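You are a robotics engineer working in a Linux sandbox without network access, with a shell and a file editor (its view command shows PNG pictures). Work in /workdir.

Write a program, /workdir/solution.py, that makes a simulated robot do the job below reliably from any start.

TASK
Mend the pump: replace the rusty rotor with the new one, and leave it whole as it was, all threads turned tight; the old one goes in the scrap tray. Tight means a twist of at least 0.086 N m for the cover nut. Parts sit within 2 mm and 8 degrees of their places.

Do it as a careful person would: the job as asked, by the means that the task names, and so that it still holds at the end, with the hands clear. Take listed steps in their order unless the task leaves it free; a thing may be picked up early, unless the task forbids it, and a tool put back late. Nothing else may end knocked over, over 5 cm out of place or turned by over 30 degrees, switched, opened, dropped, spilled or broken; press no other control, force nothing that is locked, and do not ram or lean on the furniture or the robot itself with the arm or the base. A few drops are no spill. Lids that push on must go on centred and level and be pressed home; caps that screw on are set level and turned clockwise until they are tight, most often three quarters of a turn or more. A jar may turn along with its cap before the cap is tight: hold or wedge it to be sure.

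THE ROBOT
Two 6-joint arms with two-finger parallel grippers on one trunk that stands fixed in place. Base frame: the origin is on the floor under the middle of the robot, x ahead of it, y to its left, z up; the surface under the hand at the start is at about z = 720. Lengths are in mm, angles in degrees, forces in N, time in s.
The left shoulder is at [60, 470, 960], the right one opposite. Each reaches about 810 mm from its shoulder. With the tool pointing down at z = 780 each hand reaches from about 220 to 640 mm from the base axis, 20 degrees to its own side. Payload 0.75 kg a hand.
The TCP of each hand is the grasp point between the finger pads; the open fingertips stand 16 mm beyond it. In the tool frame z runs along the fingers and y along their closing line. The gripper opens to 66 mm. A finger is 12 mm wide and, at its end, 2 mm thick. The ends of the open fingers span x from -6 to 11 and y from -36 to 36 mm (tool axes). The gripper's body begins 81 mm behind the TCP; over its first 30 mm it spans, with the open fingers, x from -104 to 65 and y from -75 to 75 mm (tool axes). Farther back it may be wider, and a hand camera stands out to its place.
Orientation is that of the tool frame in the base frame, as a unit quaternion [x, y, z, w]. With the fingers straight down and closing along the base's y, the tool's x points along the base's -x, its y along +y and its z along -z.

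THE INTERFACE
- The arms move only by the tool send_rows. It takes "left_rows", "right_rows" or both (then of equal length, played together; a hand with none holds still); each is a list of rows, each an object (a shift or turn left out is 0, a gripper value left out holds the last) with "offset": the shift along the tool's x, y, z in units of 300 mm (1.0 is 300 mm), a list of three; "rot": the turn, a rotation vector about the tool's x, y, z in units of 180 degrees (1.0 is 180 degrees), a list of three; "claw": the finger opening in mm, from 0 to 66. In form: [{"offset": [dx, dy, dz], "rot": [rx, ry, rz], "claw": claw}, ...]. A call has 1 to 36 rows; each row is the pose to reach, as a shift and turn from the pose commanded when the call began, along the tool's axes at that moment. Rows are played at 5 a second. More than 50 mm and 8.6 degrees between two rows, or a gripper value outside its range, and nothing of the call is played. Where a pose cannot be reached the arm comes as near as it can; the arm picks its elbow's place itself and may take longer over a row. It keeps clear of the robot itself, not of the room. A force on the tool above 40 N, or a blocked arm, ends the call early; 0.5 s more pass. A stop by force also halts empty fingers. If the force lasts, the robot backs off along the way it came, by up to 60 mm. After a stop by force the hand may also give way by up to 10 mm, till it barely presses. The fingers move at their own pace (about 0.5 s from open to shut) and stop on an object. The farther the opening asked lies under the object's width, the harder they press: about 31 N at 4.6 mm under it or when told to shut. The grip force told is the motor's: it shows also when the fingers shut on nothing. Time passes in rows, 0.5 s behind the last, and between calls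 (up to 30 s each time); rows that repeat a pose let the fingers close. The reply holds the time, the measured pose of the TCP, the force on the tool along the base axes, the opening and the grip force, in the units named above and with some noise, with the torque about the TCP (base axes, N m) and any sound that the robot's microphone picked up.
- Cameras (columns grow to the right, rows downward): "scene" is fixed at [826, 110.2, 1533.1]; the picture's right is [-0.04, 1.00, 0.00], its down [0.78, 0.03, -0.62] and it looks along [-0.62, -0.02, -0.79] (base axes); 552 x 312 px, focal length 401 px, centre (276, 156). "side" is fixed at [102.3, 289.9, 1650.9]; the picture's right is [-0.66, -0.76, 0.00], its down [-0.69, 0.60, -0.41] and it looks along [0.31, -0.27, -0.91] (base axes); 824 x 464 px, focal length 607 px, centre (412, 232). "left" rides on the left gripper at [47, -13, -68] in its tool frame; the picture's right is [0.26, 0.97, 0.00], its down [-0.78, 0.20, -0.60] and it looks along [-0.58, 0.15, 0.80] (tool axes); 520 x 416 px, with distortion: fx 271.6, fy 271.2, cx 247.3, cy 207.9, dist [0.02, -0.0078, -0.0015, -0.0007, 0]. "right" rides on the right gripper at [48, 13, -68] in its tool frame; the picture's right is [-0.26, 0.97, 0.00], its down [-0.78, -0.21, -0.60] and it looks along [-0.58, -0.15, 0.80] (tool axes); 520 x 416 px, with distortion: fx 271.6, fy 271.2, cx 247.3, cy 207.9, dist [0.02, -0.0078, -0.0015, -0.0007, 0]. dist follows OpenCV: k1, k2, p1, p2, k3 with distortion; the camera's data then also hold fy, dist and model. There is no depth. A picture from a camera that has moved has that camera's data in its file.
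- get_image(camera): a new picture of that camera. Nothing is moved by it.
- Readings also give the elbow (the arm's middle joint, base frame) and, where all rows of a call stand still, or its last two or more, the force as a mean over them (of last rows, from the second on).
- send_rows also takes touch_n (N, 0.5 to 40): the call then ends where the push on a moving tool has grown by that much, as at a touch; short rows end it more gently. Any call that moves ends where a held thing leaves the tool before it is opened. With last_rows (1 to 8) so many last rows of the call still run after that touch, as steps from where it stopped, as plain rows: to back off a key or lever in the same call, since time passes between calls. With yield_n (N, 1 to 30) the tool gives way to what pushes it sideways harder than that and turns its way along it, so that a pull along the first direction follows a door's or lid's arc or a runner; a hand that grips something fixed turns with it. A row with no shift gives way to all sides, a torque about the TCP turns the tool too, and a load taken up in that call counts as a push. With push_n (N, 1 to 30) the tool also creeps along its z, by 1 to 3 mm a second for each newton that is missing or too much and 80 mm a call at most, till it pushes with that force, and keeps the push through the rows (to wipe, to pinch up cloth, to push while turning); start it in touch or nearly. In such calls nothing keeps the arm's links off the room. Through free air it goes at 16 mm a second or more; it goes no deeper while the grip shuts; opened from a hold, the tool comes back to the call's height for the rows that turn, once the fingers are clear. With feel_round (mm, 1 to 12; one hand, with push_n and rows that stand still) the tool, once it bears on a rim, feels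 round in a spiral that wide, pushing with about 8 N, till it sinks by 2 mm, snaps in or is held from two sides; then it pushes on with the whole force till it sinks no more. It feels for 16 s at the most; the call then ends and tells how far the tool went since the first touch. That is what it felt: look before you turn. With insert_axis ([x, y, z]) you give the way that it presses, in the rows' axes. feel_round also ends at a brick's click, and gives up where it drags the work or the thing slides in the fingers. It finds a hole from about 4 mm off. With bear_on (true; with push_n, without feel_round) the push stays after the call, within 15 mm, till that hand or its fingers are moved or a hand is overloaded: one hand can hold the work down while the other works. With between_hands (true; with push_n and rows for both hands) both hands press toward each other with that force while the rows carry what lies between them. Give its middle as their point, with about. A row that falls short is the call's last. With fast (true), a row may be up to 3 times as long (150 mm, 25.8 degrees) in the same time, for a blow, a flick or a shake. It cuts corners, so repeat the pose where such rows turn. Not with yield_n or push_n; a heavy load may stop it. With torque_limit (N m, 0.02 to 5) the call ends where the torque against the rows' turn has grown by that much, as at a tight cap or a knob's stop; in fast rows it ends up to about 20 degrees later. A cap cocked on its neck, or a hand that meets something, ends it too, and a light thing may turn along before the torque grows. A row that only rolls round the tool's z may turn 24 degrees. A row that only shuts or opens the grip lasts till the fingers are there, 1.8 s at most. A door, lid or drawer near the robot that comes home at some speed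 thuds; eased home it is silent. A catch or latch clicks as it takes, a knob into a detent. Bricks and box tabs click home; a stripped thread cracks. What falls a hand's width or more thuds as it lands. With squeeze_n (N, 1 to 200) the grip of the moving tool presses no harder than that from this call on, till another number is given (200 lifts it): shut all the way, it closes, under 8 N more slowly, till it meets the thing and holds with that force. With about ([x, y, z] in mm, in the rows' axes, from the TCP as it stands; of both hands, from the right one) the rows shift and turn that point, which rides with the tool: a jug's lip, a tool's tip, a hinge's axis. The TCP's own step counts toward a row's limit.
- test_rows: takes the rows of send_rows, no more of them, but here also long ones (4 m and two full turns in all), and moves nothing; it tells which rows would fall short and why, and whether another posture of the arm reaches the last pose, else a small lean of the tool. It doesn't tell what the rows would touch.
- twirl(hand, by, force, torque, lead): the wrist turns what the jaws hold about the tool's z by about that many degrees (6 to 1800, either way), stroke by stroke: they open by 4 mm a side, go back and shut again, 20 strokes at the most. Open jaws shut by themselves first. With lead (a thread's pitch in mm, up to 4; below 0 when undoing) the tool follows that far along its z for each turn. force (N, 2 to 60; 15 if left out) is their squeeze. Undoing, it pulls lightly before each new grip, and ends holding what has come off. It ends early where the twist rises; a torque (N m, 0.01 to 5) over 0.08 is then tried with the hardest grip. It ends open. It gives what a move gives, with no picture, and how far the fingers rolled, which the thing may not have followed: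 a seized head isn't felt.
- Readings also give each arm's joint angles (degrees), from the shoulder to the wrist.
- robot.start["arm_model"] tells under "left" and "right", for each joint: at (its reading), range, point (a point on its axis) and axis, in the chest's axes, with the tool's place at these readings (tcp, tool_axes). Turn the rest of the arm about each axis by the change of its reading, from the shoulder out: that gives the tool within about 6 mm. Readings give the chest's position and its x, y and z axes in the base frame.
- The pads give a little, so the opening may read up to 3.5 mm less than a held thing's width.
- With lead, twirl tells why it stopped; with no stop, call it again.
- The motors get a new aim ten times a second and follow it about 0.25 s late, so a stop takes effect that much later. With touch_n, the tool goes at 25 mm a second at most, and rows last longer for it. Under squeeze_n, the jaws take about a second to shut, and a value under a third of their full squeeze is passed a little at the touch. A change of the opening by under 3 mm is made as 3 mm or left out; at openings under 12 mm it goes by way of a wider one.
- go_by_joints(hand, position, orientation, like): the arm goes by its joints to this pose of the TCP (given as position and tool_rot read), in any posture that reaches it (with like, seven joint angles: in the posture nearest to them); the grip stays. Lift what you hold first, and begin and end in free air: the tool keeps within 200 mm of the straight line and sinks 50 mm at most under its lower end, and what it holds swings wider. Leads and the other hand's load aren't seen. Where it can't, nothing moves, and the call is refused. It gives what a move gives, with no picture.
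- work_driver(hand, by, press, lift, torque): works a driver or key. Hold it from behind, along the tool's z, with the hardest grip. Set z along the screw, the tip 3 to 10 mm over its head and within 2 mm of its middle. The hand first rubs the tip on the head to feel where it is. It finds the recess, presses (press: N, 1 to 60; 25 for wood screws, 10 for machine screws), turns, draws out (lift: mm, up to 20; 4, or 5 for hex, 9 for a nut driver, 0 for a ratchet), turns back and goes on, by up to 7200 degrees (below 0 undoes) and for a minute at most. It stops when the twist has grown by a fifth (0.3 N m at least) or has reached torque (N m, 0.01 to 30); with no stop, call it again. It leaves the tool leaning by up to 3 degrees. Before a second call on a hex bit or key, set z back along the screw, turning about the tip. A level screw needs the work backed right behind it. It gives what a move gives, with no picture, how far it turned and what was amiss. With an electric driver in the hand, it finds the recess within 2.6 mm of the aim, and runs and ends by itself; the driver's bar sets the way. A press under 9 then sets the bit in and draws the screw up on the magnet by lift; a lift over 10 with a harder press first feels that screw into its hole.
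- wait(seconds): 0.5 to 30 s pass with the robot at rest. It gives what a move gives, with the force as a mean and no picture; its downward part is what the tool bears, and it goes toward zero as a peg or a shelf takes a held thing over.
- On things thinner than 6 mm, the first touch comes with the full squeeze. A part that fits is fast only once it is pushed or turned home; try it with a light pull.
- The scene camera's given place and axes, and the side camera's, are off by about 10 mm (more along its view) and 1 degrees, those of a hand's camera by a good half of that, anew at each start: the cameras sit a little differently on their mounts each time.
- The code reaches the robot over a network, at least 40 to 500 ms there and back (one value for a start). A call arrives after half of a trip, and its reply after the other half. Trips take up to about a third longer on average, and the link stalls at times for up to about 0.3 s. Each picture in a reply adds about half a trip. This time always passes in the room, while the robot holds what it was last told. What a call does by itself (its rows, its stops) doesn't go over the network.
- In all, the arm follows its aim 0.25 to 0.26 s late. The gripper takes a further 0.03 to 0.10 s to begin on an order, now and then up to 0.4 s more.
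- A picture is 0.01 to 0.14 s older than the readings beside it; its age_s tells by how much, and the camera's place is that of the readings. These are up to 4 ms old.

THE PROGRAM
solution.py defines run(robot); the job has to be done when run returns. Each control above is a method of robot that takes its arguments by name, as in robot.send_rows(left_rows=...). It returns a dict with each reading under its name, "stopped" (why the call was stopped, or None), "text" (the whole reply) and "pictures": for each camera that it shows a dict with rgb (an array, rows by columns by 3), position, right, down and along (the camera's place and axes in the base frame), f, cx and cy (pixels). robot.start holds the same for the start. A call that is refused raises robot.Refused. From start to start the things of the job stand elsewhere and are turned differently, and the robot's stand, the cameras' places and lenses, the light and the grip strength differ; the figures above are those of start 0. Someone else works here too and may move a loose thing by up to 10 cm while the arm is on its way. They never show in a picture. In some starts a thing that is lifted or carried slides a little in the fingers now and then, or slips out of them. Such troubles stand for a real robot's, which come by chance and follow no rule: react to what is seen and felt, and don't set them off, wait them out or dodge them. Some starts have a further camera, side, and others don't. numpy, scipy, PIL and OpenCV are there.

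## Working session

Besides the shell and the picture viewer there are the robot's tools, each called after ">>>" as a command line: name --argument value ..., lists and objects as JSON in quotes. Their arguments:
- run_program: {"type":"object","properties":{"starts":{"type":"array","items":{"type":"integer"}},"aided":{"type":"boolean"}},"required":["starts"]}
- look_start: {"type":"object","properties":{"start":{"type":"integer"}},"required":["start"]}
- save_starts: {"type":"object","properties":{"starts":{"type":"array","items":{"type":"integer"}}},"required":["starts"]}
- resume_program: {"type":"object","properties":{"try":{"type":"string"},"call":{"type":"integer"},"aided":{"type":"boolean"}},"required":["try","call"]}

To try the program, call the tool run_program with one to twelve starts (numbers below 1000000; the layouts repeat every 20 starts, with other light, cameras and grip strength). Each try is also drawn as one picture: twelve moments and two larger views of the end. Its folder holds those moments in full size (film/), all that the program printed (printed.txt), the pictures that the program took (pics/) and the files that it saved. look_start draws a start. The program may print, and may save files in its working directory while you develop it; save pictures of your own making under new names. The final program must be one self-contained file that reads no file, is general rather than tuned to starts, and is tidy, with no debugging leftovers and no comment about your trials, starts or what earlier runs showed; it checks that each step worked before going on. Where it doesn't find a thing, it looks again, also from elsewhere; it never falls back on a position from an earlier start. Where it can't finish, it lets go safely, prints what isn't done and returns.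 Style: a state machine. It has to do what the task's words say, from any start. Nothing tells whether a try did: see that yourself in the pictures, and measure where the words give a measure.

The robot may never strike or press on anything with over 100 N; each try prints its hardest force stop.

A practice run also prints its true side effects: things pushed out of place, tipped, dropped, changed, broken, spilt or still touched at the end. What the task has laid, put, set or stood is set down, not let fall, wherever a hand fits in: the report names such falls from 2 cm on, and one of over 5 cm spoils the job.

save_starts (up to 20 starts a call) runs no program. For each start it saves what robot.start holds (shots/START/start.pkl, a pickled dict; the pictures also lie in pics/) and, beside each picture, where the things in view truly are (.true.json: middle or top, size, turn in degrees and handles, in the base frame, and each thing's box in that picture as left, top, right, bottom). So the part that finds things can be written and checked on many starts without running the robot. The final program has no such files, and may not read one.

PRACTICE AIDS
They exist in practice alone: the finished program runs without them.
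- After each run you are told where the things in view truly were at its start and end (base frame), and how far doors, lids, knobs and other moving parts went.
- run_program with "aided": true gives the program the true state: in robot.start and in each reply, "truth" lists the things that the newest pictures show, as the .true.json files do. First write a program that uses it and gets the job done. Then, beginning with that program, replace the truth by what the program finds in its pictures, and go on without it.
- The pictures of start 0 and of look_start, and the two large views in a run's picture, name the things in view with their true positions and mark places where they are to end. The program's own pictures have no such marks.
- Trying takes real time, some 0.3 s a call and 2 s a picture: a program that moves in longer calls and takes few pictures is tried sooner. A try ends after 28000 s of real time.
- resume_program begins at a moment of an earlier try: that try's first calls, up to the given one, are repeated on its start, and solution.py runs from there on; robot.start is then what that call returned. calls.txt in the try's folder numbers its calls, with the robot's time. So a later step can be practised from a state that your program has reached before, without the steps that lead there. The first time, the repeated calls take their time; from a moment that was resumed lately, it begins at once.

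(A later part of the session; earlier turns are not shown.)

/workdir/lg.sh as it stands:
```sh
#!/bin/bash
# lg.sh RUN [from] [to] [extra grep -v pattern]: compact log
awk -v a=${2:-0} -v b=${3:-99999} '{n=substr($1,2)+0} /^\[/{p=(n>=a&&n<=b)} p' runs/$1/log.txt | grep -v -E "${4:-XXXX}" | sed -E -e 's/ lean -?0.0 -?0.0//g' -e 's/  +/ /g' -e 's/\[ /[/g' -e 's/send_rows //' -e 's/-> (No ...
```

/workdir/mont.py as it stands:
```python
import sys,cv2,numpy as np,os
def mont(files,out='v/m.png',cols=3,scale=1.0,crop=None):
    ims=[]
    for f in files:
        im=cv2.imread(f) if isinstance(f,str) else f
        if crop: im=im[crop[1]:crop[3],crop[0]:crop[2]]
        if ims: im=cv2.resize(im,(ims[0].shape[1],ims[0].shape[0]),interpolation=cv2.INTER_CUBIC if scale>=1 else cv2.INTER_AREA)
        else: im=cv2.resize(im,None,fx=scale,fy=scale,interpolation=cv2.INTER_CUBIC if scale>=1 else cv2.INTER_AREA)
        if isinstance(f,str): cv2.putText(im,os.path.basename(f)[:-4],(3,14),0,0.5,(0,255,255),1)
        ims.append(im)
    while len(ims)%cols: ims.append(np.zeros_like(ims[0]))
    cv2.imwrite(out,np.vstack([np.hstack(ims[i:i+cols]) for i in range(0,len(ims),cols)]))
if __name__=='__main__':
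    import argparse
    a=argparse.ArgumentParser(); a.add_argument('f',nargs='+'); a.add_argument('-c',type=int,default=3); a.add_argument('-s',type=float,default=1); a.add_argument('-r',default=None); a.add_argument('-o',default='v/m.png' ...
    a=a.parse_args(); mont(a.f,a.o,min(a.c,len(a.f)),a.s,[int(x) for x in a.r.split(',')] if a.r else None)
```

```bash
cd /workdir && W=170 ./lg.sh 053_start182 425 484 | head -150; cat show.py | head -40
```

```text
[425 730s] fit [view425] 175 0.90 [-0.01 -0.02 -0.05 0.01 0.01 0.03]
[425 730s] look_round left [0 0 170] -> [view419 view421 view423 view425]
[425 730s] posefit [view425] 222 0.89 <40.0 169.7 -0.6 yaw 0 lean -0.0 -0.3> scrap tray [-0.13 0.06 -0.41 0.25 -0.03 0.3 ]
[425 730s] is_gone scrap tray [view419 view421 view423 view425] -> False
[425 730s] posefit [view425] 359 0.97 <60.5 -141.1 -1.0 yaw 136 lean -0.1 0.1> cover [-0.39 -0.08 -0.89 -0.06 -0.11 0.13]
[425 730s] is_gone cover [view419 view421 view423 view425] -> False
[425 730s] posefit [view425] 259 0.75 <42.1 174.3 3.8 yaw -46 lean -0.3 -0.1> rusty rotor [0.4 -0.11 -0.09 0.11 -0.25 -0.08]
[425 730s] is_gone rusty rotor [view419 view421 view423 view425] -> False
[425 730s] posefit [view425] 247 0.71 <-42.4 -233.2 -1.2 yaw 35 lean -0.3 0.3> new rotor [-0.09 -0.38 -1.16 -0.26 -0.27 -1.74]
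[425 730s] is_gone new rotor [view419 view421 view423 view425] -> False
[425 730s] posefit [view425] 129 0.67 <-91.7 94.0 -0.2 yaw 91 lean 0.1 -0.0> nut [0.64 1.3 -0.17 0.05 0.13 0.28]
[425 730s] is_gone nut [view419 view421 view423 view425] -> False
[425 730s] posefit [view425] 135 0.61 <-82.6 -103.6 -0.1 yaw 173 lean 0.3 -0.1> nut [0.74 -0.54 -0.12 0.06 0.28 -3.3 ]
[425 730s] is_gone nut [view419 view421 view423 view425] -> False
[425 730s] check -> fit_new_rotor
[425 730s] === STATE fit_new_rotor
[425 730s] route Room [right left] new rotor [[<0.0 0.0 30.0 yaw 0> 0] [<0.0 0.0 30.0 yaw 90> 0] [<0.0 0.0 30.0 yaw 180> 0] [<0.0 0.0 30.0 yaw -90> 0]] True -> [right <2.
[425 730s] arrange new rotor [[<0.0 0.0 30.0 yaw 0> 0] [<0.0 0.0 30.0 yaw 90> 0] [<0.0 0.0 30.0 yaw 180> 0] [<0.0 0.0 30.0 yaw -90> 0]] True -> [right <2.2 0.6 51.6 yaw 1
[426 732s] . left [369.5, 16.5, 889.9] F [-0.7, 2.3, 0.2] T [-0.07, -0.08, 0.0] w 66.10 0.10
[426 732s] roll left -80.01 at <-0.2 -1.4 168.7 yaw 0 lean 0.1 0.0 v> press -0.31
[427 737s] . left [293.9, 410.5, 1010.7] F [4.4, -2.0, 1.1] T [-0.04, -0.15, 0.03] w 66.10 0.00
[427 737s] move left <-78.5 388.7 290.0 yaw 0 v> 20 66 at <-77.4 389.7 291.3 yaw 0 lean -0.6 0.1 v> press -1.23
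[427 737s] travel left <-78.5 388.7 290.0 yaw 0 v> 66 alone=False -> None
[427 737s] park left -> None
[428 740s] . right [291.6, -392.9, 1011.5] F [-1.1, -0.2, -0.6] T [0.11, -0.1, -0.04] w 66.10 0.10
[428 740s] roll right 115.91 at <-79.9 -411.6 291.7 yaw 116 lean -0.0 -0.2 v> press -1.17
[429 745s] . right [364.4, 24.5, 838.5] F [-6.0, -10.1, 0.0] T [0.14, -0.08, -0.01] w 66.10 0.00
[429 745s] move right <-2.2 -0.6 121.6 yaw -165 v> 20 66 at <-3.1 -0.9 117.8 yaw -165 lean 0.4 0.1 v> press -0.28
[429 745s] travel right <-2.2 -0.6 121.6 yaw -165 v> 66 -> None
[430 745s] fit [view430] 192 0.91 [0.37 0.36 -0.08 0.07 0.02 0. ]
[430 745s] posefit [view430] 13 0.13 <-0.1 3.2 54.0 yaw -36> [-0.08 0.05 0.02 -0. -0. -0.07]
[430 745s] posefit [view430] 20 0.20 <-0.0 3.3 54.0 yaw -27> [-0.03 0.09 -0.02 -0. -0.01 -0.18]
[430 745s] posefit [view430] 28 0.28 <0.4 3.2 53.9 yaw -13> [0.35 0. -0.08 -0. -0. 4.77]
[430 745s] posefit [view430] 84 0.84 <0.4 3.2 54.0 yaw -1> [0.44 -0.03 -0.02 -0.01 0. 7.82]
[430 745s] posefit [view430] 80 0.80 <0.4 3.2 54.0 yaw -1> [0.44 -0.02 -0.02 -0.01 0.01 -1.04]
[430 745s] posefit [view430] 80 0.80 <0.4 3.2 54.0 yaw -1> [0.44 0. -0.02 -0.01 0.01 -9.87]
[430 745s] posefit [view430] 28 0.28 <0.4 3.2 54.0 yaw 15> [0.39 0.04 -0.03 -0.01 0.02 -2.92]
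[430 745s] posefit [view430] 18 0.18 <0.0 3.3 54.0 yaw 26> [0.02 0.08 0. -0. -0. -1.3 ]
[431 747s] . right [364.0, 25.8, 837.9] F [-2.0, -4.3, 1.2] T [0.06, -0.07, 0.0] w 66.10 0.10
[431 747s] roll right -89.94 at <-3.2 0.7 117.1 yaw 106 lean 0.4 0.0 v> press -0.62
[432 750s] . right [326.7, -205.9, 822.6] F [4.4, 4.6, -2.2] T [-0.09, 0.1, 0.0] w 27.00 0.10
[432 750s] move right <-40.9 -231.0 105.1 yaw 51 v> 20 27.20 at <-42.2 -229.6 102.3 yaw 52 lean 0.5 0.1 v> press -2.50
[432 750s] travel right <-40.9 -231.0 105.1 yaw 51 v> 27.20 -> None
[433 750s] fit [view433] 0 0.00 [0. 0. 0. 0. 0. 0.]
[433 750s] posefit [view433] 127 0.67 <-41.8 -232.1 -0.1 yaw 35> new rotor [0.51 0.71 0. 0.01 0.01 13.24]
[433 750s] sight new rotor [view433] [4 4 0.10 0.10 0.10 8] [12 8 5 3 2 2] guesses=[<-42.3 -232.8 -0.1 yaw 36> <-42.3 -232.8 -0.1 yaw 21> <-42.3 -232.8 -0.1 yaw 51> <-42.
[433 750s] sight_loose new rotor view433 [12 8 5 3 2 2] -> True
[434 753s] . right [327.7, -205.3, 804.0] F [-0.2, 1.4, 2.5] T [-0.06, 0.1, 0.04] w 27.00 0.10
[434 753s] move right <-40.3 -230.4 85.1 yaw 50 v> 3 at <-41.0 -229.3 83.7 yaw 50 lean 0.3 0.1 v> press -0.38
[435 753s] fit [view435] 0 0.00 [0. 0. 0. 0. 0. 0.]
[435 753s] posefit [view435] 142 0.75 <-42.0 -232.0 -0.1 yaw 35> new rotor [-0.2 0.12 0. 0.01 0. 0.79]
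[435 753s] sight new rotor [view435] [4 4 0.10 0.10 0.10 8] [6 4 2 2] guesses=[<-41.8 -232.1 -0.1 yaw 35> <-41.8 -232.1 -0.1 yaw 20> <-41.8 -232.1 -0.1 yaw 50> <-41.8 -23
[435 753s] sight_loose new rotor view435 [6 4 2 2] -> True
[436 756s] . right [327.1, -205.4, 770.2] F [0.7, 0.8, 3.2] T [-0.11, 0.09, -0.03] w 27.00 0.00
[436 756s] move right <-40.5 -230.2 51.5 yaw 50 v> 3 at <-41.2 -229.8 49.8 yaw 51 lean 0.4 0.1 v> press -0.40
[437 756s] fit [view437] 0 0.00 [0. 0. 0. 0. 0. 0.]
[437 756s] posefit [view437] 101 0.60 <-41.9 -231.9 -0.1 yaw 35> new rotor [0.08 0.08 0. 0.03 0.01 -0.72]
[437 756s] sight new rotor [view437] [4 4 0.10 0.10 0.10 8] -> True
[437 756s] reach_for right new rotor <2.2 0.6 51.6 yaw 15 v> -> None
[438 758s] . right [326.5, -205.1, 769.5] F [3.4, 3.7, -2.4] T [-0.11, 0.1, 0.04] w 27.00 0.00
[438 758s] correct right <-40.4 -230.2 51.5 yaw 50 v> at <-41.8 -229.5 49.2 yaw 50 lean 0.7 -0.2 v> press -2.24
[439 759s] . right [326.8, -205.8, 769.9] F [2.6, 1.4, -3.6] T [0.07, -0.1, 0.01] w 27.00 0.10
[439 759s] correct right <-40.4 -230.2 51.5 yaw 50 v> at <-41.4 -230.1 49.6 yaw 50 lean 0.7 -0.2 v> press -2.51
[440 760s] . right [327.3, -206.9, 771.2] F [3.0, 2.6, -4.3] T [0.06, -0.11, 0.02] w 27.00 0.10
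[440 760s] correct right <-40.4 -230.2 51.5 yaw 50 v> at <-41.0 -231.2 50.9 yaw 50 lean 0.7 -0.2 v> press -2.54
[441 762s] . right [327.9, -206.8, 771.8] F [3.6, 2.6, -2.2] T [-0.03, 0.08, -0.01] w 27.00 0.10
[441 762s] correct right <-40.4 -230.2 51.5 yaw 50 v> at <-40.4 -231.2 51.5 yaw 50 lean 0.5 -0.1 v> press -2.52
[442 762s] . right [327.1, -205.7, 772.2] F [2.9, 1.9, -3.1] T [-0.11, 0.09, 0.01] w 27.00 0.00
[442 762s] correct right <-40.4 -230.2 51.5 yaw 50 v> at <-41.2 -230.1 51.8 yaw 50 lean 0.3 0.0 v> press -2.47
[442 762s] settle right <-40.4 -230.2 51.5 yaw 50 v> 0.80 1.40 at <-41.2 -230.1 51.8 yaw 50 lean 0.3 0.0 v> press -2.47
[443 764s] . right [327.1, -204.5, 772.4] F [1.9, 1.8, 0.0] T [-0.1, 0.06, 0.01] w 13.30 23.00
[443 764s] grip right new rotor <2.2 0.6 51.6 yaw 15 v> -> None
[444 766s] . right [325.3, -206.1, 786.4] F [0.1, -0.3, -3.8] T [0.03, -0.09, 0.02] w 13.30 22.80
[444 766s] move right <-41.1 -228.9 72.1 yaw 50 lean 0.3 -0.4 v> 3 at <-43.2 -230.1 66.1 yaw 50 lean 1.0 -0.1 v> press -2.80
[445 766s] TRUTH rotor [-45. -232. 45.] y36.0 t0
[445 766s] fit [view445] 0 0.00 [0. 0. 0. 0. 0. 0.]
[445 766s] posefit [view445] 85 0.64 <-45.2 -232.2 13.3 yaw 35 lean 1.7 1.1> new rotor [-0.63 -0.14 0.73 -0.29 1.31 -0.4 ]
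[445 766s] sight new rotor [view445] [0.70 0.30 2.50 0.50 4 1.50] [12 8 5 3 2 2] array(3, 3) [<-45.7 -232.5 14.0 yaw 35 lean 0.7 0.3> <-45.7 -232.5 7.0 yaw 35 lean 0.7 0.
[445 766s] sight_held right -> view445
[445 766s] take right new rotor <2.2 0.6 51.6 yaw 15 v> -> None
[446 769s] . right [324.1, -207.9, 854.2] F [-0.3, -0.1, -6.4] T [0.14, -0.09, -0.01] w 13.30 23.40
[446 769s] move right <-43.2 -230.1 139.1 yaw 50 lean 1.0 -0.1 v> 12 None at <-45.1 -231.0 134.0 yaw 50 lean 1.5 0.2 v> press -2.48
[447 771s] . right [325.3, -206.8, 856.7] F [0.2, -0.4, -4.4] T [0.06, -0.07, -0.03] w 13.30 23.20
[447 771s] roll right 89.42 at <-44.0 -230.0 136.6 yaw 139 lean 1.5 0.2 v> press -2.41
[448 776s] . right [367.1, 22.6, 853.9] F [-5.5, -11.3, -1.3] T [0.11, -0.1, -0.03] w 13.30 23.40
[448 776s] move right <-0.9 -0.5 139.1 yaw -167 lean 1.3 0.5 v> 12 None at <-0.2 -2.4 133.3 yaw -167 lean 1.8 0.7 v> press -0.32
[449 777s] . right [366.4, 24.4, 830.1] F [1.2, 2.3, 0.3] T [-0.08, 0.09, -0.03] w 13.30 22.70
[449 777s] move right <-0.9 -0.5 114.9 yaw -167 lean 1.3 0.5 v> 12 None at <-0.8 -0.6 109.5 yaw -167 lean 1.8 0.8 v> press -0.91
[449 777s] travel right <-0.9 -0.5 114.9 yaw -167 lean 1.3 0.5 v> -> None
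[450 777s] TRUTH rotor [1. -1. 89.] y179.0 t2
[450 777s] fit [view450] 159 0.91 [0.11 -0.3 0. -0.02 -0.01 -0.02]
[450 777s] posefit [view450] 90 0.69 <-0.5 -0.7 56.7 yaw 179 lean 0.7 0.4> new rotor [-0.21 0.02 -0.06 -0.14 -0.19 -0.54]
[450 777s] sight new rotor [view450] [0.70 0.30 2.50 0.50 4 1.50] [12 8 5 3 2 2] array(3, 3) [<-0.3 -0.6 56.6 yaw 179 lean 0.5 0.3> <-0.3 -0.6 49.6 yaw 179 lean 0.5 0.3> 
[450 777s] sight_held right -> view450
[451 780s] . right [365.9, 24.2, 818.7] F [7.5, 11.6, -2.0] T [-0.11, 0.09, 0.01] w 13.30 22.80
[451 780s] move right <-0.9 -0.6 102.8 yaw -167 lean 1.2 0.3 v> 2 at <-1.2 -1.1 98.1 yaw -168 lean 1.6 0.5 v> press -3.04
[452 780s] TRUTH rotor [0. -1. 77.] y179.0 t2
[452 780s] fit [view452] 140 0.87 [-0.24 0.1 0.08 0.03 0.03 0.02]
[452 780s] posefit [view452] 94 0.72 <-0.9 -0.6 45.5 yaw 179 lean 0.6 0.2> new rotor [0.06 0.1 -0.22 -0.08 -0.15 -0.19]
[452 780s] sight new rotor [view452] [0.70 0.30 2.50 0.50 4 1.50] [12 8 5 3 2 2] array(3, 3) [<-1.0 -0.5 45.3 yaw 178 lean 0.4 0.1> <-1.0 -0.5 38.3 yaw 178 lean 0.4 0.1> 
[452 780s] sight_held right -> view452
[452 780s] settle right <-1.1 -0.6 99.1 yaw -168 lean 1.0 0.2 v> 0.50 2 at <-1.4 -1.0 98.1 yaw -167 lean 1.6 0.5 v> press -3.04
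[453 782s] . right [365.9, 24.9, 815.5] F [-3.6, -7.8, 4.1] T [0.14, -0.05, 0.03] w 13.30 23.20
[453 782s] correct right <-1.1 -0.6 95.1 yaw -168 lean 1.0 0.2 v> 0.00 at <-1.4 -0.3 94.9 yaw -168 lean 1.4 0.4 v> press 0.03
[454 783s] . right [366.2, 25.3, 815.2] F [1.3, 1.3, 6.6] T [-0.22, 0.11, -0.04] w 13.30 23.20
[454 783s] correct right <-1.1 -0.6 91.9 yaw -168 lean 1.0 0.2 v> 0.00 at <-1.1 0.1 94.6 yaw -168 lean 1.5 0.6 v> press -0.26
[455 784s] . right [369.5, 26.6, 812.3] F [9.7, 12.1, 11.6] T [-0.2, 0.07, 0.02] w 13.30 22.80
[455 784s] correct right <-1.1 -0.6 91.6 yaw -168 lean 1.0 0.2 v> 0.00 at <2.3 1.3 91.6 yaw -168 lean 0.7 -0.1 v> press 0.18
[456 786s] . right [368.7, 25.5, 812.5] F [11.0, 13.3, 7.3] T [-0.07, -0.04, 0.03] w 13.30 22.90
[456 786s] correct right <-1.1 -0.6 90.1 yaw -168 lean 1.0 0.2 v> 0.00 at <1.4 0.2 91.9 yaw -168 lean 0.9 0.2 v> press -0.77
[457 786s] . right [365.9, 24.3, 813.4] F [0.8, -1.9, 5.3] T [0.16, -0.24, 0.04] w 13.30 22.80
[457 786s] correct right <-1.1 -0.6 90.4 yaw -168 lean 1.0 0.2 v> 0.00 at <-1.4 -1.0 92.8 yaw -167 lean 1.2 0.7 v> press -0.46
[458 788s] . right [366.2, 24.8, 812.7] F [3.3, 5.6, 11.7] T [-0.29, 0.07, 0.01] w 13.30 23.10
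[458 788s] correct right <-1.1 -0.6 89.8 yaw -168 lean 1.0 0.2 v> 0.00 at <-1.1 -0.4 92.1 yaw -167 lean 1.5 0.3 v> press 0.23
[459 789s] . right [367.0, 24.8, 812.1] F [1.0, 1.3, 11.2] T [0.08, -0.05, 0.05] w 13.30 23.40
[459 789s] correct right <-1.1 -0.6 89.1 yaw -168 lean 1.0 0.2 v> 0.25 at <-0.3 -0.4 91.5 yaw -168 lean 1.3 0.2 v> press 0.48
[459 789s] lower right <-1.1 -0.6 78.6 yaw -168 lean 1.0 0.2 v> at <-0.3 -0.4 91.5 yaw -168 lean 1.3 0.2 v> press 0.48
[460 789s] TRUTH rotor [0. -1. 73.] y-176.0 t13
[460 789s] fit [view460] 145 0.91 [0.24 -0.04 0.25 0.02 -0.06 -0.05]
[460 789s] posefit [view460] 38 0.33 <0.7 0.1 39.3 yaw -157 lean 2.6 0.5> new rotor [-0.1 0.05 -0.14 -0.12 -2.43 0.21]
[460 789s] sight new rotor [view460] [0.70 0.30 2.50 0.50 4 1.50] [12 8 5 3 2 2] array(3, 3) [<0.8 0.2 39.2 yaw 178 lean 0.2 -0.1> <0.8 0.2 32.2 yaw 178 lean 0.2 -0.1> <0
[460 789s] sight_held right -> view460
[461 793s] . right [367.5, 25.2, 811.4] F [8.1, 11.0, 13.5] T [-0.28, -0.01, 0.02] w 13.30 22.80
[461 793s] wiggle right 1.00 2.50 at <0.4 -0.2 91.0 yaw -168 lean 1.1 0.1 v> press 0.39
[462 794s] . right [367.2, 24.9, 811.5] F [2.6, 1.2, 8.8] T [0.09, -0.13, 0.02] w 13.30 22.80
[462 794s] correct right <-1.1 -0.6 89.5 yaw -168 lean 1.0 0.2 v> 0.00 at <0.1 -0.5 91.2 yaw -168 lean 1.1 0.2 v> press 0.46
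[463 795s] . right [367.0, 24.9, 811.5] F [2.4, 0.7, 10.7] T [0.16, -0.21, 0.02] w 13.30 22.90
[463 795s] correct right <-1.1 -0.6 89.7 yaw -168 lean 1.0 0.2 v> 0.25 at <-0.1 -0.5 91.2 yaw -167 lean 1.1 0.3 v> press 0.71
[463 795s] lower right <-1.1 -0.6 78.6 yaw -168 lean 1.0 0.2 v> at <-0.1 -0.5 91.2 yaw -167 lean 1.1 0.3 v> press 0.71
[464 795s] TRUTH rotor [0. -1. 73.] y-178.0 t13
[464 795s] fit [view464] 144 0.91 [0.1 -0.17 0.03 -0.01 -0. 0.01]
[464 795s] posefit [view464] 42 0.39 <1.4 -0.0 38.6 yaw -172 lean 2.2 0.4> new rotor [0.41 0.08 0.04 0.1 -2.19 -1.05]
[464 795s] sight new rotor [view464] [0.70 0.30 2.50 0.50 4 1.50] [12 8 5 3 2 2] array(3, 3) [<1.0 -0.0 38.6 yaw 179 lean 0.1 0.0> <1.0 -0.0 31.6 yaw 179 lean 0.1 0.0> <1
[464 795s] sight_held right -> view464
[465 800s] . right [363.8, 24.5, 811.1] F [4.3, 5.1, 13.9] T [-0.11, 0.0, -0.02] w 13.30 23.40
[465 800s] wiggle right 1.60 4.00 at <-3.2 -1.0 90.8 yaw -168 lean 1.4 0.8 v> press 0.63
[466 801s] . right [365.4, 25.1, 810.5] F [1.1, 2.4, 11.2] T [-0.31, 0.09, -0.02] w 13.30 23.10
[466 801s] correct right <-1.1 -0.6 89.3 yaw -168 lean 1.0 0.2 v> 0.00 at <-1.6 -0.4 90.2 yaw -167 lean 1.2 0.5 v> press 0.75
[467 802s] . right [365.9, 25.0, 810.0] F [-1.3, -1.9, 11.1] T [-0.26, 0.05, 0.02] w 13.30 23.10
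[467 802s] correct right <-1.1 -0.6 87.2 yaw -168 lean 1.0 0.2 v> 0.25 at <-1.1 -0.5 89.7 yaw -167 lean 1.1 0.5 v> press 0.93
[467 802s] lower right <-1.1 -0.6 78.6 yaw -168 lean 1.0 0.2 v> at <-1.1 -0.5 89.7 yaw -167 lean 1.1 0.5 v> press 0.93
[468 802s] TRUTH rotor [0. 0. 73.] y-177.0 t13
[468 802s] fit [view468] 141 0.88 [-0.06 0.19 -0.03 0.05 0.02 -0.03]
[468 802s] posefit [view468] 39 0.35 <-0.1 0.1 38.9 yaw -157 lean 3.3 1.1> new rotor [0.03 0.04 -1.82 -0.13 -3.33 0.94]
[468 802s] sight new rotor [view468] [0.70 0.30 2.50 0.50 4 1.50] [12 8 5 3 2 2] array(3, 3) [<-0.1 0.1 37.1 yaw 179 lean 0.1 0.2> <-0.1 0.1 30.1 yaw 179 lean 0.1 0.2> <-
[468 802s] sight_held right -> view468
[469 806s] . right [367.7, 24.8, 808.1] F [4.9, 6.0, 12.4] T [-0.07, 0.0, -0.02] w 13.30 23.20
[469 806s] wiggle right 2.20 5.50 at <0.7 -0.5 87.7 yaw -168 lean 1.2 0.4 v> press 0.53
[470 808s] . right [367.9, 24.9, 807.9] F [7.8, 12.1, 13.0] T [-0.14, 0.06, -0.02] w 13.30 22.70
[470 808s] correct right <-1.1 -0.6 86.2 yaw -168 lean 1.0 0.2 v> 0.00 at <0.9 -0.4 87.5 yaw -168 lean 1.2 0.3 v> press 0.54
"""show.py RUN n1 n2 ... [-s scale] [-c cols] [-r crop] [-n nofits] : views by call number, with fit overlays"""
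import pickle,cv2,numpy as np,sys
from mont import mont
def recs(run): return {r['n']:r for r in pickle.load(open(f'runs/{run}/views.pkl','rb'))}
def load(r):
    from sol import View
    v=View(dict(r['pic'],rgb=cv2.imdecode(r['png'],1))); v.n=r['n']; v.rgb=cv2.imdecode(r['png'],1)
    for k in('camera','tool','lens','opening'):
        if k in r: setattr(v,k,r[k])
    v.maps['free']=np.unpackbits(r['free']).reshape(v.maps['free'].shape).astype(np.float32); return v
def dots(im,uv,k,col,off=(0,0)):
    for u in np.clip(uv,-2000,2000): cv2.circle(im,tuple(np.round(((u-off+.5)*k-.5)*16).astype(int)),14,col,-1,cv2.LINE_AA,4)
def img(r,k=1,crop=None,fits=True):
    im=cv2.imdecode(r['png'],1)[:,:,::-1]; crop=crop or [0,0,im.shape[1],im.shape[0]]
    im=cv2.resize(im[crop[1]:crop[3],crop[0]:crop[2]],None,fx=k,fy=k,interpolation=cv2.INTER_CUBIC if k>=1 else cv2.INTER_AREA)
    if fits:
        for uv,px,sc in r.get('fits',[]):
            g=np.linalg.norm(uv-px,axis=1)<1.2; dots(im,uv[g],k,(0,255,0),crop[:2]); dots(im,uv[~g],k,(0,0,255),crop[:2])
    cv2.putText(im,str(r['n']),(3,14),0,0.5,(0,255,255),1); return im
if __name__=='__main__':
    import argparse
    a=argparse.ArgumentParser(); a.add_argument('run'); a.add_argument('ns',nargs='*'); a.add_argument('-c',type=int,default=3); a.add_argument('-s',type=float,default=1); a.add_argument('-r'); a.add_argument('-n',action='store_true'); a=a.parse_args()
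    R=recs(a.run); ns=[]
    for n in a.ns: ns+=[m for m in R if int(n.split(':')[0])<=m<=int(n.split(':')[-1])]
    if not ns: print(list(R))
    else: mont([img(R[n],a.s,[int(x) for x in a.r.split(',')] if a.r else None,not a.n) for n in ns],cols=min(a.c,len(ns)))
```

```bash
cd /workdir && sed -n 1,424p src/b_vision.py
```

```text
# ---------------------------------------------------------------- pictures and edge fitting

class View:
    """An undistorted picture with its camera's pose and the colour maps that edges are sought in."""

    def __init__(self, picture):
        self.optics = np.array([[picture["f"], 0, picture["cx"]],
                                [0, picture.get("fy", picture["f"]), picture["cy"]], [0, 0, 1.0]])
        u, _, v = np.linalg.svd(np.array([picture["right"], picture["down"], picture["along"]]).T)
        self.camera = pose(picture["position"], u @ v)
        self.size = np.array(picture["rgb"].shape[1::-1])
        self.joints, self.shows_pump = None, False
        sources = cv2.initUndistortRectifyMap(self.optics, np.array(picture.get("dist", np.zeros(5)), float),
                                              None, self.optics, self.size.tolist(), cv2.CV_32FC1)
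        image = cv2.GaussianBlur(picture["rgb"].astype(np.float32), (0, 0), 0.7)
        image = cv2.remap(image, *sources, cv2.INTER_LANCZOS4, borderMode=cv2.BORDER_REPLICATE)
        high, low = image.max(2), image.min(2)
        grey = (high - low < 0.2 * high) & (low > 80) & (high < 245)
        if grey.sum() > 500:
            image *= 170 / np.median(image[grey], 0)
        red, green, blue = cv2.split(image)
        light = (red + green + blue) / 3
        self.maps = {"light": light, "dark": -light, "any": light, "value": image.max(2),
                     "blue": np.maximum(blue - red, 0), "red": np.maximum(red - green, 0),
                     "brass": np.maximum(green - blue, 0), "free": np.ones_like(light),
                     "rust": np.maximum(np.minimum(red - green, 4 * (green - blue)), 0)}

    def project(self, points, camera=None):
        camera = self.camera if camera is None else camera
        rays = (points - camera[:3, 3]) @ (camera[:3, :3] @ self.optics.T)
        return rays[..., :2] / np.maximum(rays[..., 2:], 1)

    def sample(self, image, pixels):
        """Values of a map, given by name or as an array, at pixels; 0 outside the picture."""
        image = self.maps[image] if isinstance(image, str) else image
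        flat = np.clip(pixels, -9, 9000).reshape(-1, 2)
        block = np.zeros((len(flat) // 256 + 1, 256, 2), np.float32)
        block.reshape(-1, 2)[:len(flat)] = flat
        values = cv2.remap(image, block, None, cv2.INTER_LINEAR).reshape(-1, *image.shape[2:])
        return values[:len(flat)].reshape(pixels.shape[:-1] + image.shape[2:])

    def shows(self, pixels):
        within = np.all((pixels > 3) & (pixels < self.size - 4), axis=-1)
        return within & (self.sample("free", pixels) > 0.99)

    def share(self, colour, least, full):
        """A map from 0 to 1 of how clearly each pixel has a colour."""
        ratio = self.maps[colour] / (self.maps["light"] + 10)
        return np.clip((ratio - least) / (full - least), 0, 1)

    def plainness(self):
        """A map that is 1 where the picture is an even grey, like the table."""
        smooth = cv2.medianBlur(np.clip(self.maps["light"], 0, 255).astype(np.uint8), 7).astype(np.float32)
        slope = cv2.morphologyEx(smooth, cv2.MORPH_GRADIENT, np.ones((5, 5)))
        tint = cv2.blur(self.maps["value"] - self.maps["light"], (3, 3))
        return ((np.maximum(slope, tint) < 0.11 * (smooth + 20)) & (smooth > 75)).astype(np.float32)

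    def grain(self, colour, blur):
        """A map of the way that edges run near each pixel, as cosine and sine of twice its angle, and of "free"."""
        if (colour, blur) not in self.maps:
            x, y = (cv2.Sobel(self.maps[colour], cv2.CV_32F, k, 1 - k) / 8 for k in (1, 0))
            field = (x + 1j * y) ** 2 / (x * x + y * y + 16) * self.maps["free"]
            layers = np.dstack([field.real, field.imag, self.maps["free"]]).astype(np.float32)
            self.maps[colour, blur] = cv2.GaussianBlur(layers, (0, 0), blur)
        return self.maps[colour, blur]

    def beside(self, shapes, margin, camera=None):
        """A map that is 0 on and near convex shapes, each given by its corners, and 1 elsewhere."""
        mask = np.ones_like(self.maps["free"])
        for corners in shapes:
            outline = cv2.convexHull(np.clip(self.project(corners, camera), -9000, 9000).astype(np.int32))
            cv2.fillConvexPoly(mask, outline, 0)
            cv2.polylines(mask, [outline], True, 0, 2 * margin + 1)
        return mask

    def without(self, shapes):
        """A copy in which convex shapes, each given by its corners, count as hidden."""
        view = copy.copy(self)
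        view.maps = {name: image for name, image in self.maps.items() if isinstance(name, str)}
        view.maps["free"] = self.maps["free"] * self.beside(shapes, 2)
        return view

    def find_edges(self, camera, colour, points, outward, along, reach):
        """Seek the edge across the outline at each point: whether found, where, and its normal."""
        pixels = self.project(points, camera)
        tangent = unit(self.project(points + 0.1 * along, camera) - pixels)
        normal = np.c_[tangent[:, 1], -tangent[:, 0]]
        away = self.project(points + 0.1 * outward, camera) - pixels
        normal *= np.where((away * normal).sum(1) < 0, -1, 1)[:, None]
        steps = np.arange(-reach - 1, reach + 1.01, 0.5)
        line = pixels[:, None] + steps[None, :, None] * normal[:, None]
        profile = sum(self.sample(colour, line + k * tangent[:, None]) for k in (-1, 0, 1)) / 3
        drop = (profile[:, :-4] - profile[:, 4:]) * self.shows(line[:, 2:-2])
        drop, steps = np.abs(drop) if colour == "any" else drop, steps[2:-2]
        best = np.argmax(drop * np.exp(-0.5 * (steps / reach) ** 2), 1)
        inner = np.clip(best, 1, len(steps) - 2)
        before, peak, after = (drop[np.arange(len(points)), inner + k] for k in (-1, 0, 1))
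        fraction = 0.5 * (before - after) / np.minimum(before - 2 * peak + after, -1e-6)
        offset = steps[inner] + 0.5 * np.clip(fraction, -1, 1)
        found = (best == inner) & (peak > (6 if colour == "any" else 9)) & (before > 0) & (after > 0)
        return found, pixels + offset[:, None] * normal, normal


class Solid:
    """A prism, or a tapered one, between two counter-clockwise polygons.

    colour names the map in which its edges show; without one it only hides other solids.
    edges tells which of them are used: its "outline", the "rim" of its top, or "all" sharp ones.
    """

    def __init__(self, polygon, low, high, colour=None, edges="outline", step=2.0, upper=None):
        self.colour, self.edges, self.flat = colour, edges, high - low < 0.1
        count = len(polygon)
        foot = np.c_[polygon, np.full(count, float(low))]
        top = np.c_[polygon if upper is None else upper, np.full(count, float(high))]
        self.corners = np.r_[foot, top]
        self.normals = np.r_[unit(np.cross(np.roll(foot, -1, 0) - foot, top - foot)), [-UP, UP]]
        self.offsets = (self.normals * np.r_[foot, foot[:1], top[:1]]).sum(1)
        points, along, faces = [], [], []
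        for ring, cap in ((foot, count), (top, count + 1)):
            sides = np.roll(ring, -1, 0) - ring
            run = np.r_[0, np.cumsum(np.linalg.norm(sides, axis=1))]
            marks = np.arange(step / 2, run[-1], step)
            side = np.searchsorted(run, marks) - 1
            points.append(ring[side] + unit(sides[side]) * (marks - run[side])[:, None])
            along.append(unit(sides[side]))
            faces.append(np.c_[side, np.full(len(side), cap)])
        for share in np.arange(step / 2, high - low, step) / (high - low):
            points.append(foot + share * (top - foot))
            along.append(unit(top - foot))
            faces.append(np.c_[np.arange(count), np.roll(np.arange(count), 1)])
        self.points, self.along, self.faces = map(np.concatenate, (points, along, faces))

    def at(self, place, plain=False):
        """A copy that stands at a pose; a plain one only hides others."""
        moved = copy.copy(self)
        moved.colour = None if plain else self.colour
        moved.corners, moved.points = apply(place, self.corners), apply(place, self.points)
        moved.normals, moved.along = self.normals @ place[:3, :3].T, self.along @ place[:3, :3].T
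        moved.offsets = self.offsets + moved.normals @ place[:3, 3]
        return moved

    def outline(self, eye):
        front = (self.normals @ eye > self.offsets)[self.faces]
        normals = self.normals[self.faces]
        if self.edges == "rim":
            facing = self.normals[-1] @ unit(eye - self.corners[-1]) > 0.25  # seen edge-on, it matches any line
            chosen = (self.faces[:, 1] == len(self.normals) - 1) & facing
            return self.points[chosen], normals[chosen, 0], self.along[chosen]
        chosen = front[:, 0] != front[:, 1]
        if self.edges == "all":
            chosen |= front.all(1) & ((normals[:, 0] * normals[:, 1]).sum(1) < 0.6)
        return self.points[chosen], unit(normals[chosen].sum(1)), self.along[chosen]

    def contains(self, point):
        return bool(np.all(self.normals @ point < self.offsets))

    def hides(self, points, eye, margin=1.0):
        gap = points @ self.normals.T - self.offsets
        gap[:, :-2] -= np.minimum(margin, gap.max(1) - 0.2)[:, None]
        rate = (eye - points) @ self.normals.T
        crossing = -gap / np.where(np.abs(rate) < 1e-9, 1e-9, rate)
        enter = np.where(rate < 0, crossing, 0).max(1)
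        return enter < np.where(rate >= 0, crossing, 1).min(1) - 1e-6


def visible_edges(view, solids, camera, framed=True):
    """Yield colour, points, outward and along directions of each outline that the view shows."""
    eye = camera[:3, 3]
    for solid in solids:
        if solid.colour:
            points, outward, along = solid.outline(eye)
            seen = view.shows(view.project(points, camera)) if framed else np.ones(len(points), bool)
            for other in solids:
                if other is not solid and not other.flat:
                    seen &= ~other.hides(points, eye)
            if seen.any():
                yield solid.colour, points[seen], outward[seen], along[seen]


class Fit:
    """Fits parameters so that the outlines of solids lie on the edges in pictures.

    Each shot is a view, solids, and a function that gives the camera's pose in the solids' frame
    from the parameters. The result is values with their covariance; hits counts the outline points
    that lie on an edge, and score is their share of the visible ones.
    """

    def __init__(self, shots, prior, covariance, reaches, guess=None):
        self.values = np.array(prior if guess is None else guess, float)
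        self.covariance, self.hits, self.score = covariance, 0, 0.0
        belief = np.linalg.inv(covariance)
        for reach in reaches:
            self.matches, self.visible = self._match(shots, reach)
            if not self.matches:
                return
            scale = max(reach / 5, 0.4)
            for _ in range(3):
                errors = self._errors(self.values)
                slopes = np.array([(self._errors(self.values + step) - errors) * 1e3
                                   for step in np.eye(len(prior)) * 1e-3]).T
                weighted = slopes.T / (9 * (scale ** 2 + errors ** 2))
                self.covariance = np.linalg.inv(weighted @ slopes + belief)
                self.values -= self.covariance @ (weighted @ errors + belief @ (self.values - prior))
        self.hits = int((np.abs(self._errors(self.values)) < 1.0).sum())
        self.score = self.hits / max(self.visible, 60)

    def _match(self, shots, reach):
        matches, expected = [], 0
        for view, solids, camera_of in shots:
            camera, pieces = camera_of(self.values), []
            for colour, points, outward, along in visible_edges(view, solids, camera):
                found, pixels, normal = view.find_edges(camera, colour, points, outward, along, reach)
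                expected += len(points)
                if found.any():
                    pieces.append((points[found], pixels[found], normal[found]))
            if pieces:
                matches.append((view, camera_of, *map(np.concatenate, zip(*pieces))))
        return matches, expected

    def _errors(self, values):
        return np.concatenate([((view.project(points, camera_of(values)) - pixels) * normal).sum(1)
                               for view, camera_of, points, pixels, normal in self.matches])


def spread(*deviations):
    return np.diag(np.square(np.hstack(deviations).astype(float)))


def fit_pose(views, solids, place, doubt, reaches=(6, 4, 2, 2), axes=np.eye(3)):
    """Refine a thing's pose; doubt is how far it may be shifted and turned, along the given axes."""
    def moved(change):
        return nudged(place, np.r_[axes @ change[:3], axes @ change[3:]])

    shots = [(view, solids, lambda change, view=view: inverse(moved(change)) @ view.camera) for view in views]
    fit = Fit(shots, np.zeros(6), spread(doubt), reaches)
    fit.pose = moved(fit.values)
    return fit


def likeness(views, solids, place, shifts, turns=np.eye(3), blur=1.2):
    """How well the views' edges run along a thing's outline, when it is shifted and turned a little from a pose."""
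    agreeing, shown = np.zeros(len(shifts)), 1
    for view in views:
        camera = inverse(place) @ view.camera
        outlines = list(visible_edges(view, solids, camera, framed=False))
        total = sum(len(points) for _, points, _, _ in outlines)
        stride = total // 50 + 1
        for colour, points, _, along in outlines:
            points, along = (v[::stride] @ (turns @ place[:3, :3]).swapaxes(-1, -2) for v in (points, along))
            points = points + place[:3, 3]
            way = (unit(view.project(points + along) - view.project(points)) @ [1j, -1]) ** 2
            grain = view.sample(view.grain(colour, blur), view.project(shifts[:, None] + points))
            agreeing = agreeing + (grain[..., 0] * way.real + grain[..., 1] * way.imag).sum(1) * stride / total
            shown = shown + grain[..., 2].sum(1) * stride / total
    return agreeing / shown


def best_views(views, places):
    """The four views that show some places most fully and closely."""
    shares = [(view.shows(view.project(places)).mean(), view) for view in views]
    shares.sort(key=lambda pair: -pair[0] / norm(pair[1].camera[:3, 3] - places.mean(0)))
    return [view for share, view in shares[:4] if share > 0.3]


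def likeliest(scored, count):
    return [place for _, place in sorted(scored, key=lambda pair: -pair[0])[:count]]


def shaken_home(views, solids, places, freedom, count):
    """The likeliest of some rough poses, each improved by ever smaller random shifts and turns."""
    chance, corners = np.random.default_rng(0), np.vstack([solid.corners for solid in solids])
    found = []
    for place in places:
        showing = best_views(views, apply(place, corners))
        for blur in (2.5, 2.5, 1.8, 1.8, 1.2, 1.2) if all(freedom) else (1.2, 1.2):
            changes = chance.normal(size=(400, 6)) * np.linspace(0, blur - 0.3, 400)[:, None] * freedom
            turns = Rotation.from_rotvec(changes[:, 3:], degrees=True).as_matrix()
            changes[:, :3] += (np.eye(3) - turns) @ place[:3, :3] @ corners.mean(0)
            scores = likeness(showing, solids, place, changes[:, :3], turns, blur)
            place = nudged(place, changes[scores.argmax()])
        found.append((scores.max(), place))
    return likeliest(found, count)


def likely_poses(views, solids, rests, places, count, blur=1.2):
    """The poses in which a thing looks likeliest, of the given rests shifted to the given places."""
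    tiles = np.unique(places[:, :2] // 60, axis=0, return_inverse=True)[1].ravel()
    found = []
    for tile in np.unique(tiles):
        near = places[tiles == tile]
        middle = near.mean(0)
        showing = best_views(views, near)
        for rest in rests if showing else ():
            scores = likeness(showing, solids, pose(middle) @ rest, near - middle, blur=blur)
            found.append((scores.max(), pose(near[scores.argmax()]) @ rest))
    return likeliest(found, count)


# ---------------------------------------------------------------- shapes of the things

STUD_Y = 48.1
STUD_TOP = 74.0
BODY_TOP = 54.0
COVER_TOP = 62.0
ROTOR_FOOT = 30.0
ECCENTRICITY = 3.2
TRAY_FLOOR = 4.0
FINGER_END = 15.6


def rotor_outline():
    """The four lobes: a trochoid, shrunk by the radius of the ring's teeth and some play."""
    angles = np.arange(64) * np.pi / 32
    tooth, normal = (26.2 * np.exp(1j * angles) + k * ECCENTRICITY * np.exp(5j * angles) for k in (1, 5))
    points = tooth - 11.5 * normal / np.abs(normal)
    return np.c_[points.real, points.imag]


def ring_outline():
    """The hollow of the ring: a circle with five round teeth, one of them on +y."""
    angles = np.radians(wrap(np.arange(180) * 2.0 - 90, 72))
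    tooth = 26.2 * np.cos(angles) - np.sqrt(np.maximum(10.7 ** 2 - (26.2 * np.sin(angles)) ** 2, 0))
    return circle(1, corners=180) * np.where(np.abs(angles) < 0.42, np.minimum(tooth, 22), 22)[:, None]


def rounded(half_x, half_y, radius=11):
    arcs = circle(radius, corners=16)
    return np.array([corner + arcs[(4 * k + 8 + step) % 16] for k, corner in
                     enumerate(rectangle(half_x - radius, half_y - radius)) for step in range(5)])


def contour(outline, height, step=1.5):
    return Solid(outline, height, height + 0.05, "any", "rim", step)


STUDS = [(0, -STUD_Y), (0, STUD_Y)]
LOZENGE = hull(np.vstack([circle(36.9, corners=72)] + [circle(10.9, stud) for stud in STUDS]))
LOBES = rotor_outline()
HOUSING = [Solid(rectangle(41.75, 71.7), 0, 9.4, "blue", step=3), Solid(rectangle(36, 24, (26, 0)), 10, 36),
           Solid(LOZENGE, 30, BODY_TOP - 4.5), contour(LOZENGE, BODY_TOP, 2),
           *(Solid(circle(4, stud), BODY_TOP, STUD_TOP) for stud in STUDS)]
RING = [contour(ring_outline(), 0)]
STUD_HOLES = [circle(4.5, stud) for stud in STUDS]
COVER = [Solid(LOZENGE, 0, 8, "any", "rim"), Solid(circle(13.8), 8, 24), contour(circle(7.8), 24),
         *(contour(hole, 8) for hole in STUD_HOLES),
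         *(contour(outline, 0, 2).at(pose(rotation=DOWN)) for outline in (LOZENGE, circle(7.8), *STUD_HOLES))]
BOSS = [*(solid.at(pose(), True) for solid in COVER[:2]), COVER[2], contour(circle(13.8), 24)]
NUT = [Solid(circle(8.5), 0, 1.5, "brass", step=1), Solid(circle(7.5, corners=6), 2.2, 10.4, "brass", step=1),
       Solid(circle(7.5, corners=6), 2.2, 10.4, "any", "all", 1), contour(circle(4.2), 11, 1)]
TRAY = [Solid(rounded(67, 57.5), 1.5, 28.5, "red", step=4, upper=rounded(70.3, 60.1))]
TRAY_BULK = [Solid(rectangle(70, 60), 0, TRAY_FLOOR),
             *(Solid(rectangle(3, 60, (x, 0)), 0, 30) for x in (-67, 67)),
             *(Solid(rectangle(70, 3, (0, y)), 0, 30) for y in (-57, 57))]
KITCHEN_ROLL = [Solid(circle(56, corners=48), 0, 230, "any", step=6)]


def rotor(colour, edges):
    cores = [hull(LOBES[np.abs(LOBES[:, k]) < 4.5]) for k in (0, 1)] + [circle(15, corners=4)]
    return [Solid(circle(6.5), 0, 10, colour), Solid(LOBES, 10, 24, colour, edges, 1.5),
            Solid(circle(6.5), 24, 61.6, colour, edges, 1.5), *(Solid(core, 10, 24) for core in cores)]


def fingers(opening, length=22.0, colour=None):
    """The tapered ends of the two fingers, in the tool frame."""
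    def section(side, back):
        x0, x1 = -2.1 - 0.348 * back, 7.81 + 0.198 * back
        y0, y1 = opening / 2 - 0.05 + 0.092 * back, opening / 2 + 1.67 + 0.432 * back
        return rectangle((x1 - x0) / 2, (y1 - y0) / 2, ((x0 + x1) / 2, side * (y0 + y1) / 2))

    solids = [Solid(section(side, length), FINGER_END - length, FINGER_END, colour, step=0.8,
                    upper=section(side, 0)) for side in (-1, 1)]
    for solid in solids:
        real = solid.points[:, 2] > FINGER_END - length + 0.1
        solid.points, solid.along, solid.faces = solid.points[real], solid.along[real], solid.faces[real]
    return solids


def finger_bulk(opening):
    """The corners of four convex pieces that hold all of the fingers, in the tool frame."""
    sections = ((45, (-18, 16.7), (4, 21)), (55, (-30, 21.5), (8, 38)), (72, (-36, 21), (6, 60)))
    root = np.array([(x, opening / 2 + y, FINGER_END - back) for back, xs, ys in sections for x in xs for y in ys])
    return [finger.corners for finger in fingers(opening, 55)] + [root, root * [1, -1, 1]]


def pump_likeness(view, places):
    """How much of the pump's blue plate the view shows at each pose."""
    floor = grid(np.arange(-57, 58, 7.6), np.arange(-87, 88, 7.9), [9])
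    blue = view.share("blue", 0.15, 0.45)
    eye = apply(inverse(places[len(places) // 2]), view.camera[:3, 3])
    plate = (np.abs(floor[:, 0]) < 42) & (np.abs(floor[:, 1]) < 72) & ~HOUSING[2].hides(floor, eye)
    return view.sample(blue, view.project(apply_each(places, floor))) @ np.where(plate, 1.0, -1.0) / max(plate.sum(), 1)


def shifted_poses(places, rotation=np.eye(3)):
    result = np.tile(pose(rotation=rotation), (len(places), 1, 1))
    result[:, :3, 3] = places
    return result


def find_pump(views, table_height):
    """The pump's rough pose in the frame of the views' cameras: a rusty spot over a blue plate."""
    places = grid(np.arange(180, 680, 3), np.arange(-450, 450, 3), [table_height])
    rust = 0
    for view in views:
        brown = view.share("red", 0.25, 0.5) * view.share("brass", 0.05, 0.15)
        spot = cv2.GaussianBlur(brown, (0, 0), 2) - cv2.GaussianBlur(brown, (0, 0), 8)
        rust = np.maximum(rust, view.sample(spot, view.project(places + 87 * UP)))
    best, best_score = None, 0.15
    for _ in range(8):
        centre = places[rust.argmax()]
        rust[np.linalg.norm(places - centre, axis=1) < 25] = 0
        near = centre + grid(np.arange(-40, 41, 5), np.arange(-40, 41, 5), [0])
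        for yaw in range(-90, 90, 5):
            scores = np.array([pump_likeness(view, shifted_poses(near, turn_z(yaw))) for view in views])
            weights = np.maximum(scores.max(1), 0) ** 2
            if weights.sum() > best_score:
                place = np.average(near[scores.argmax(1)], 0, weights)
                best, best_score = pose(place, turn_z(yaw)), weights.sum()
    if best is None:
        raise Trouble("the pump isn't to be seen")
    return best
```

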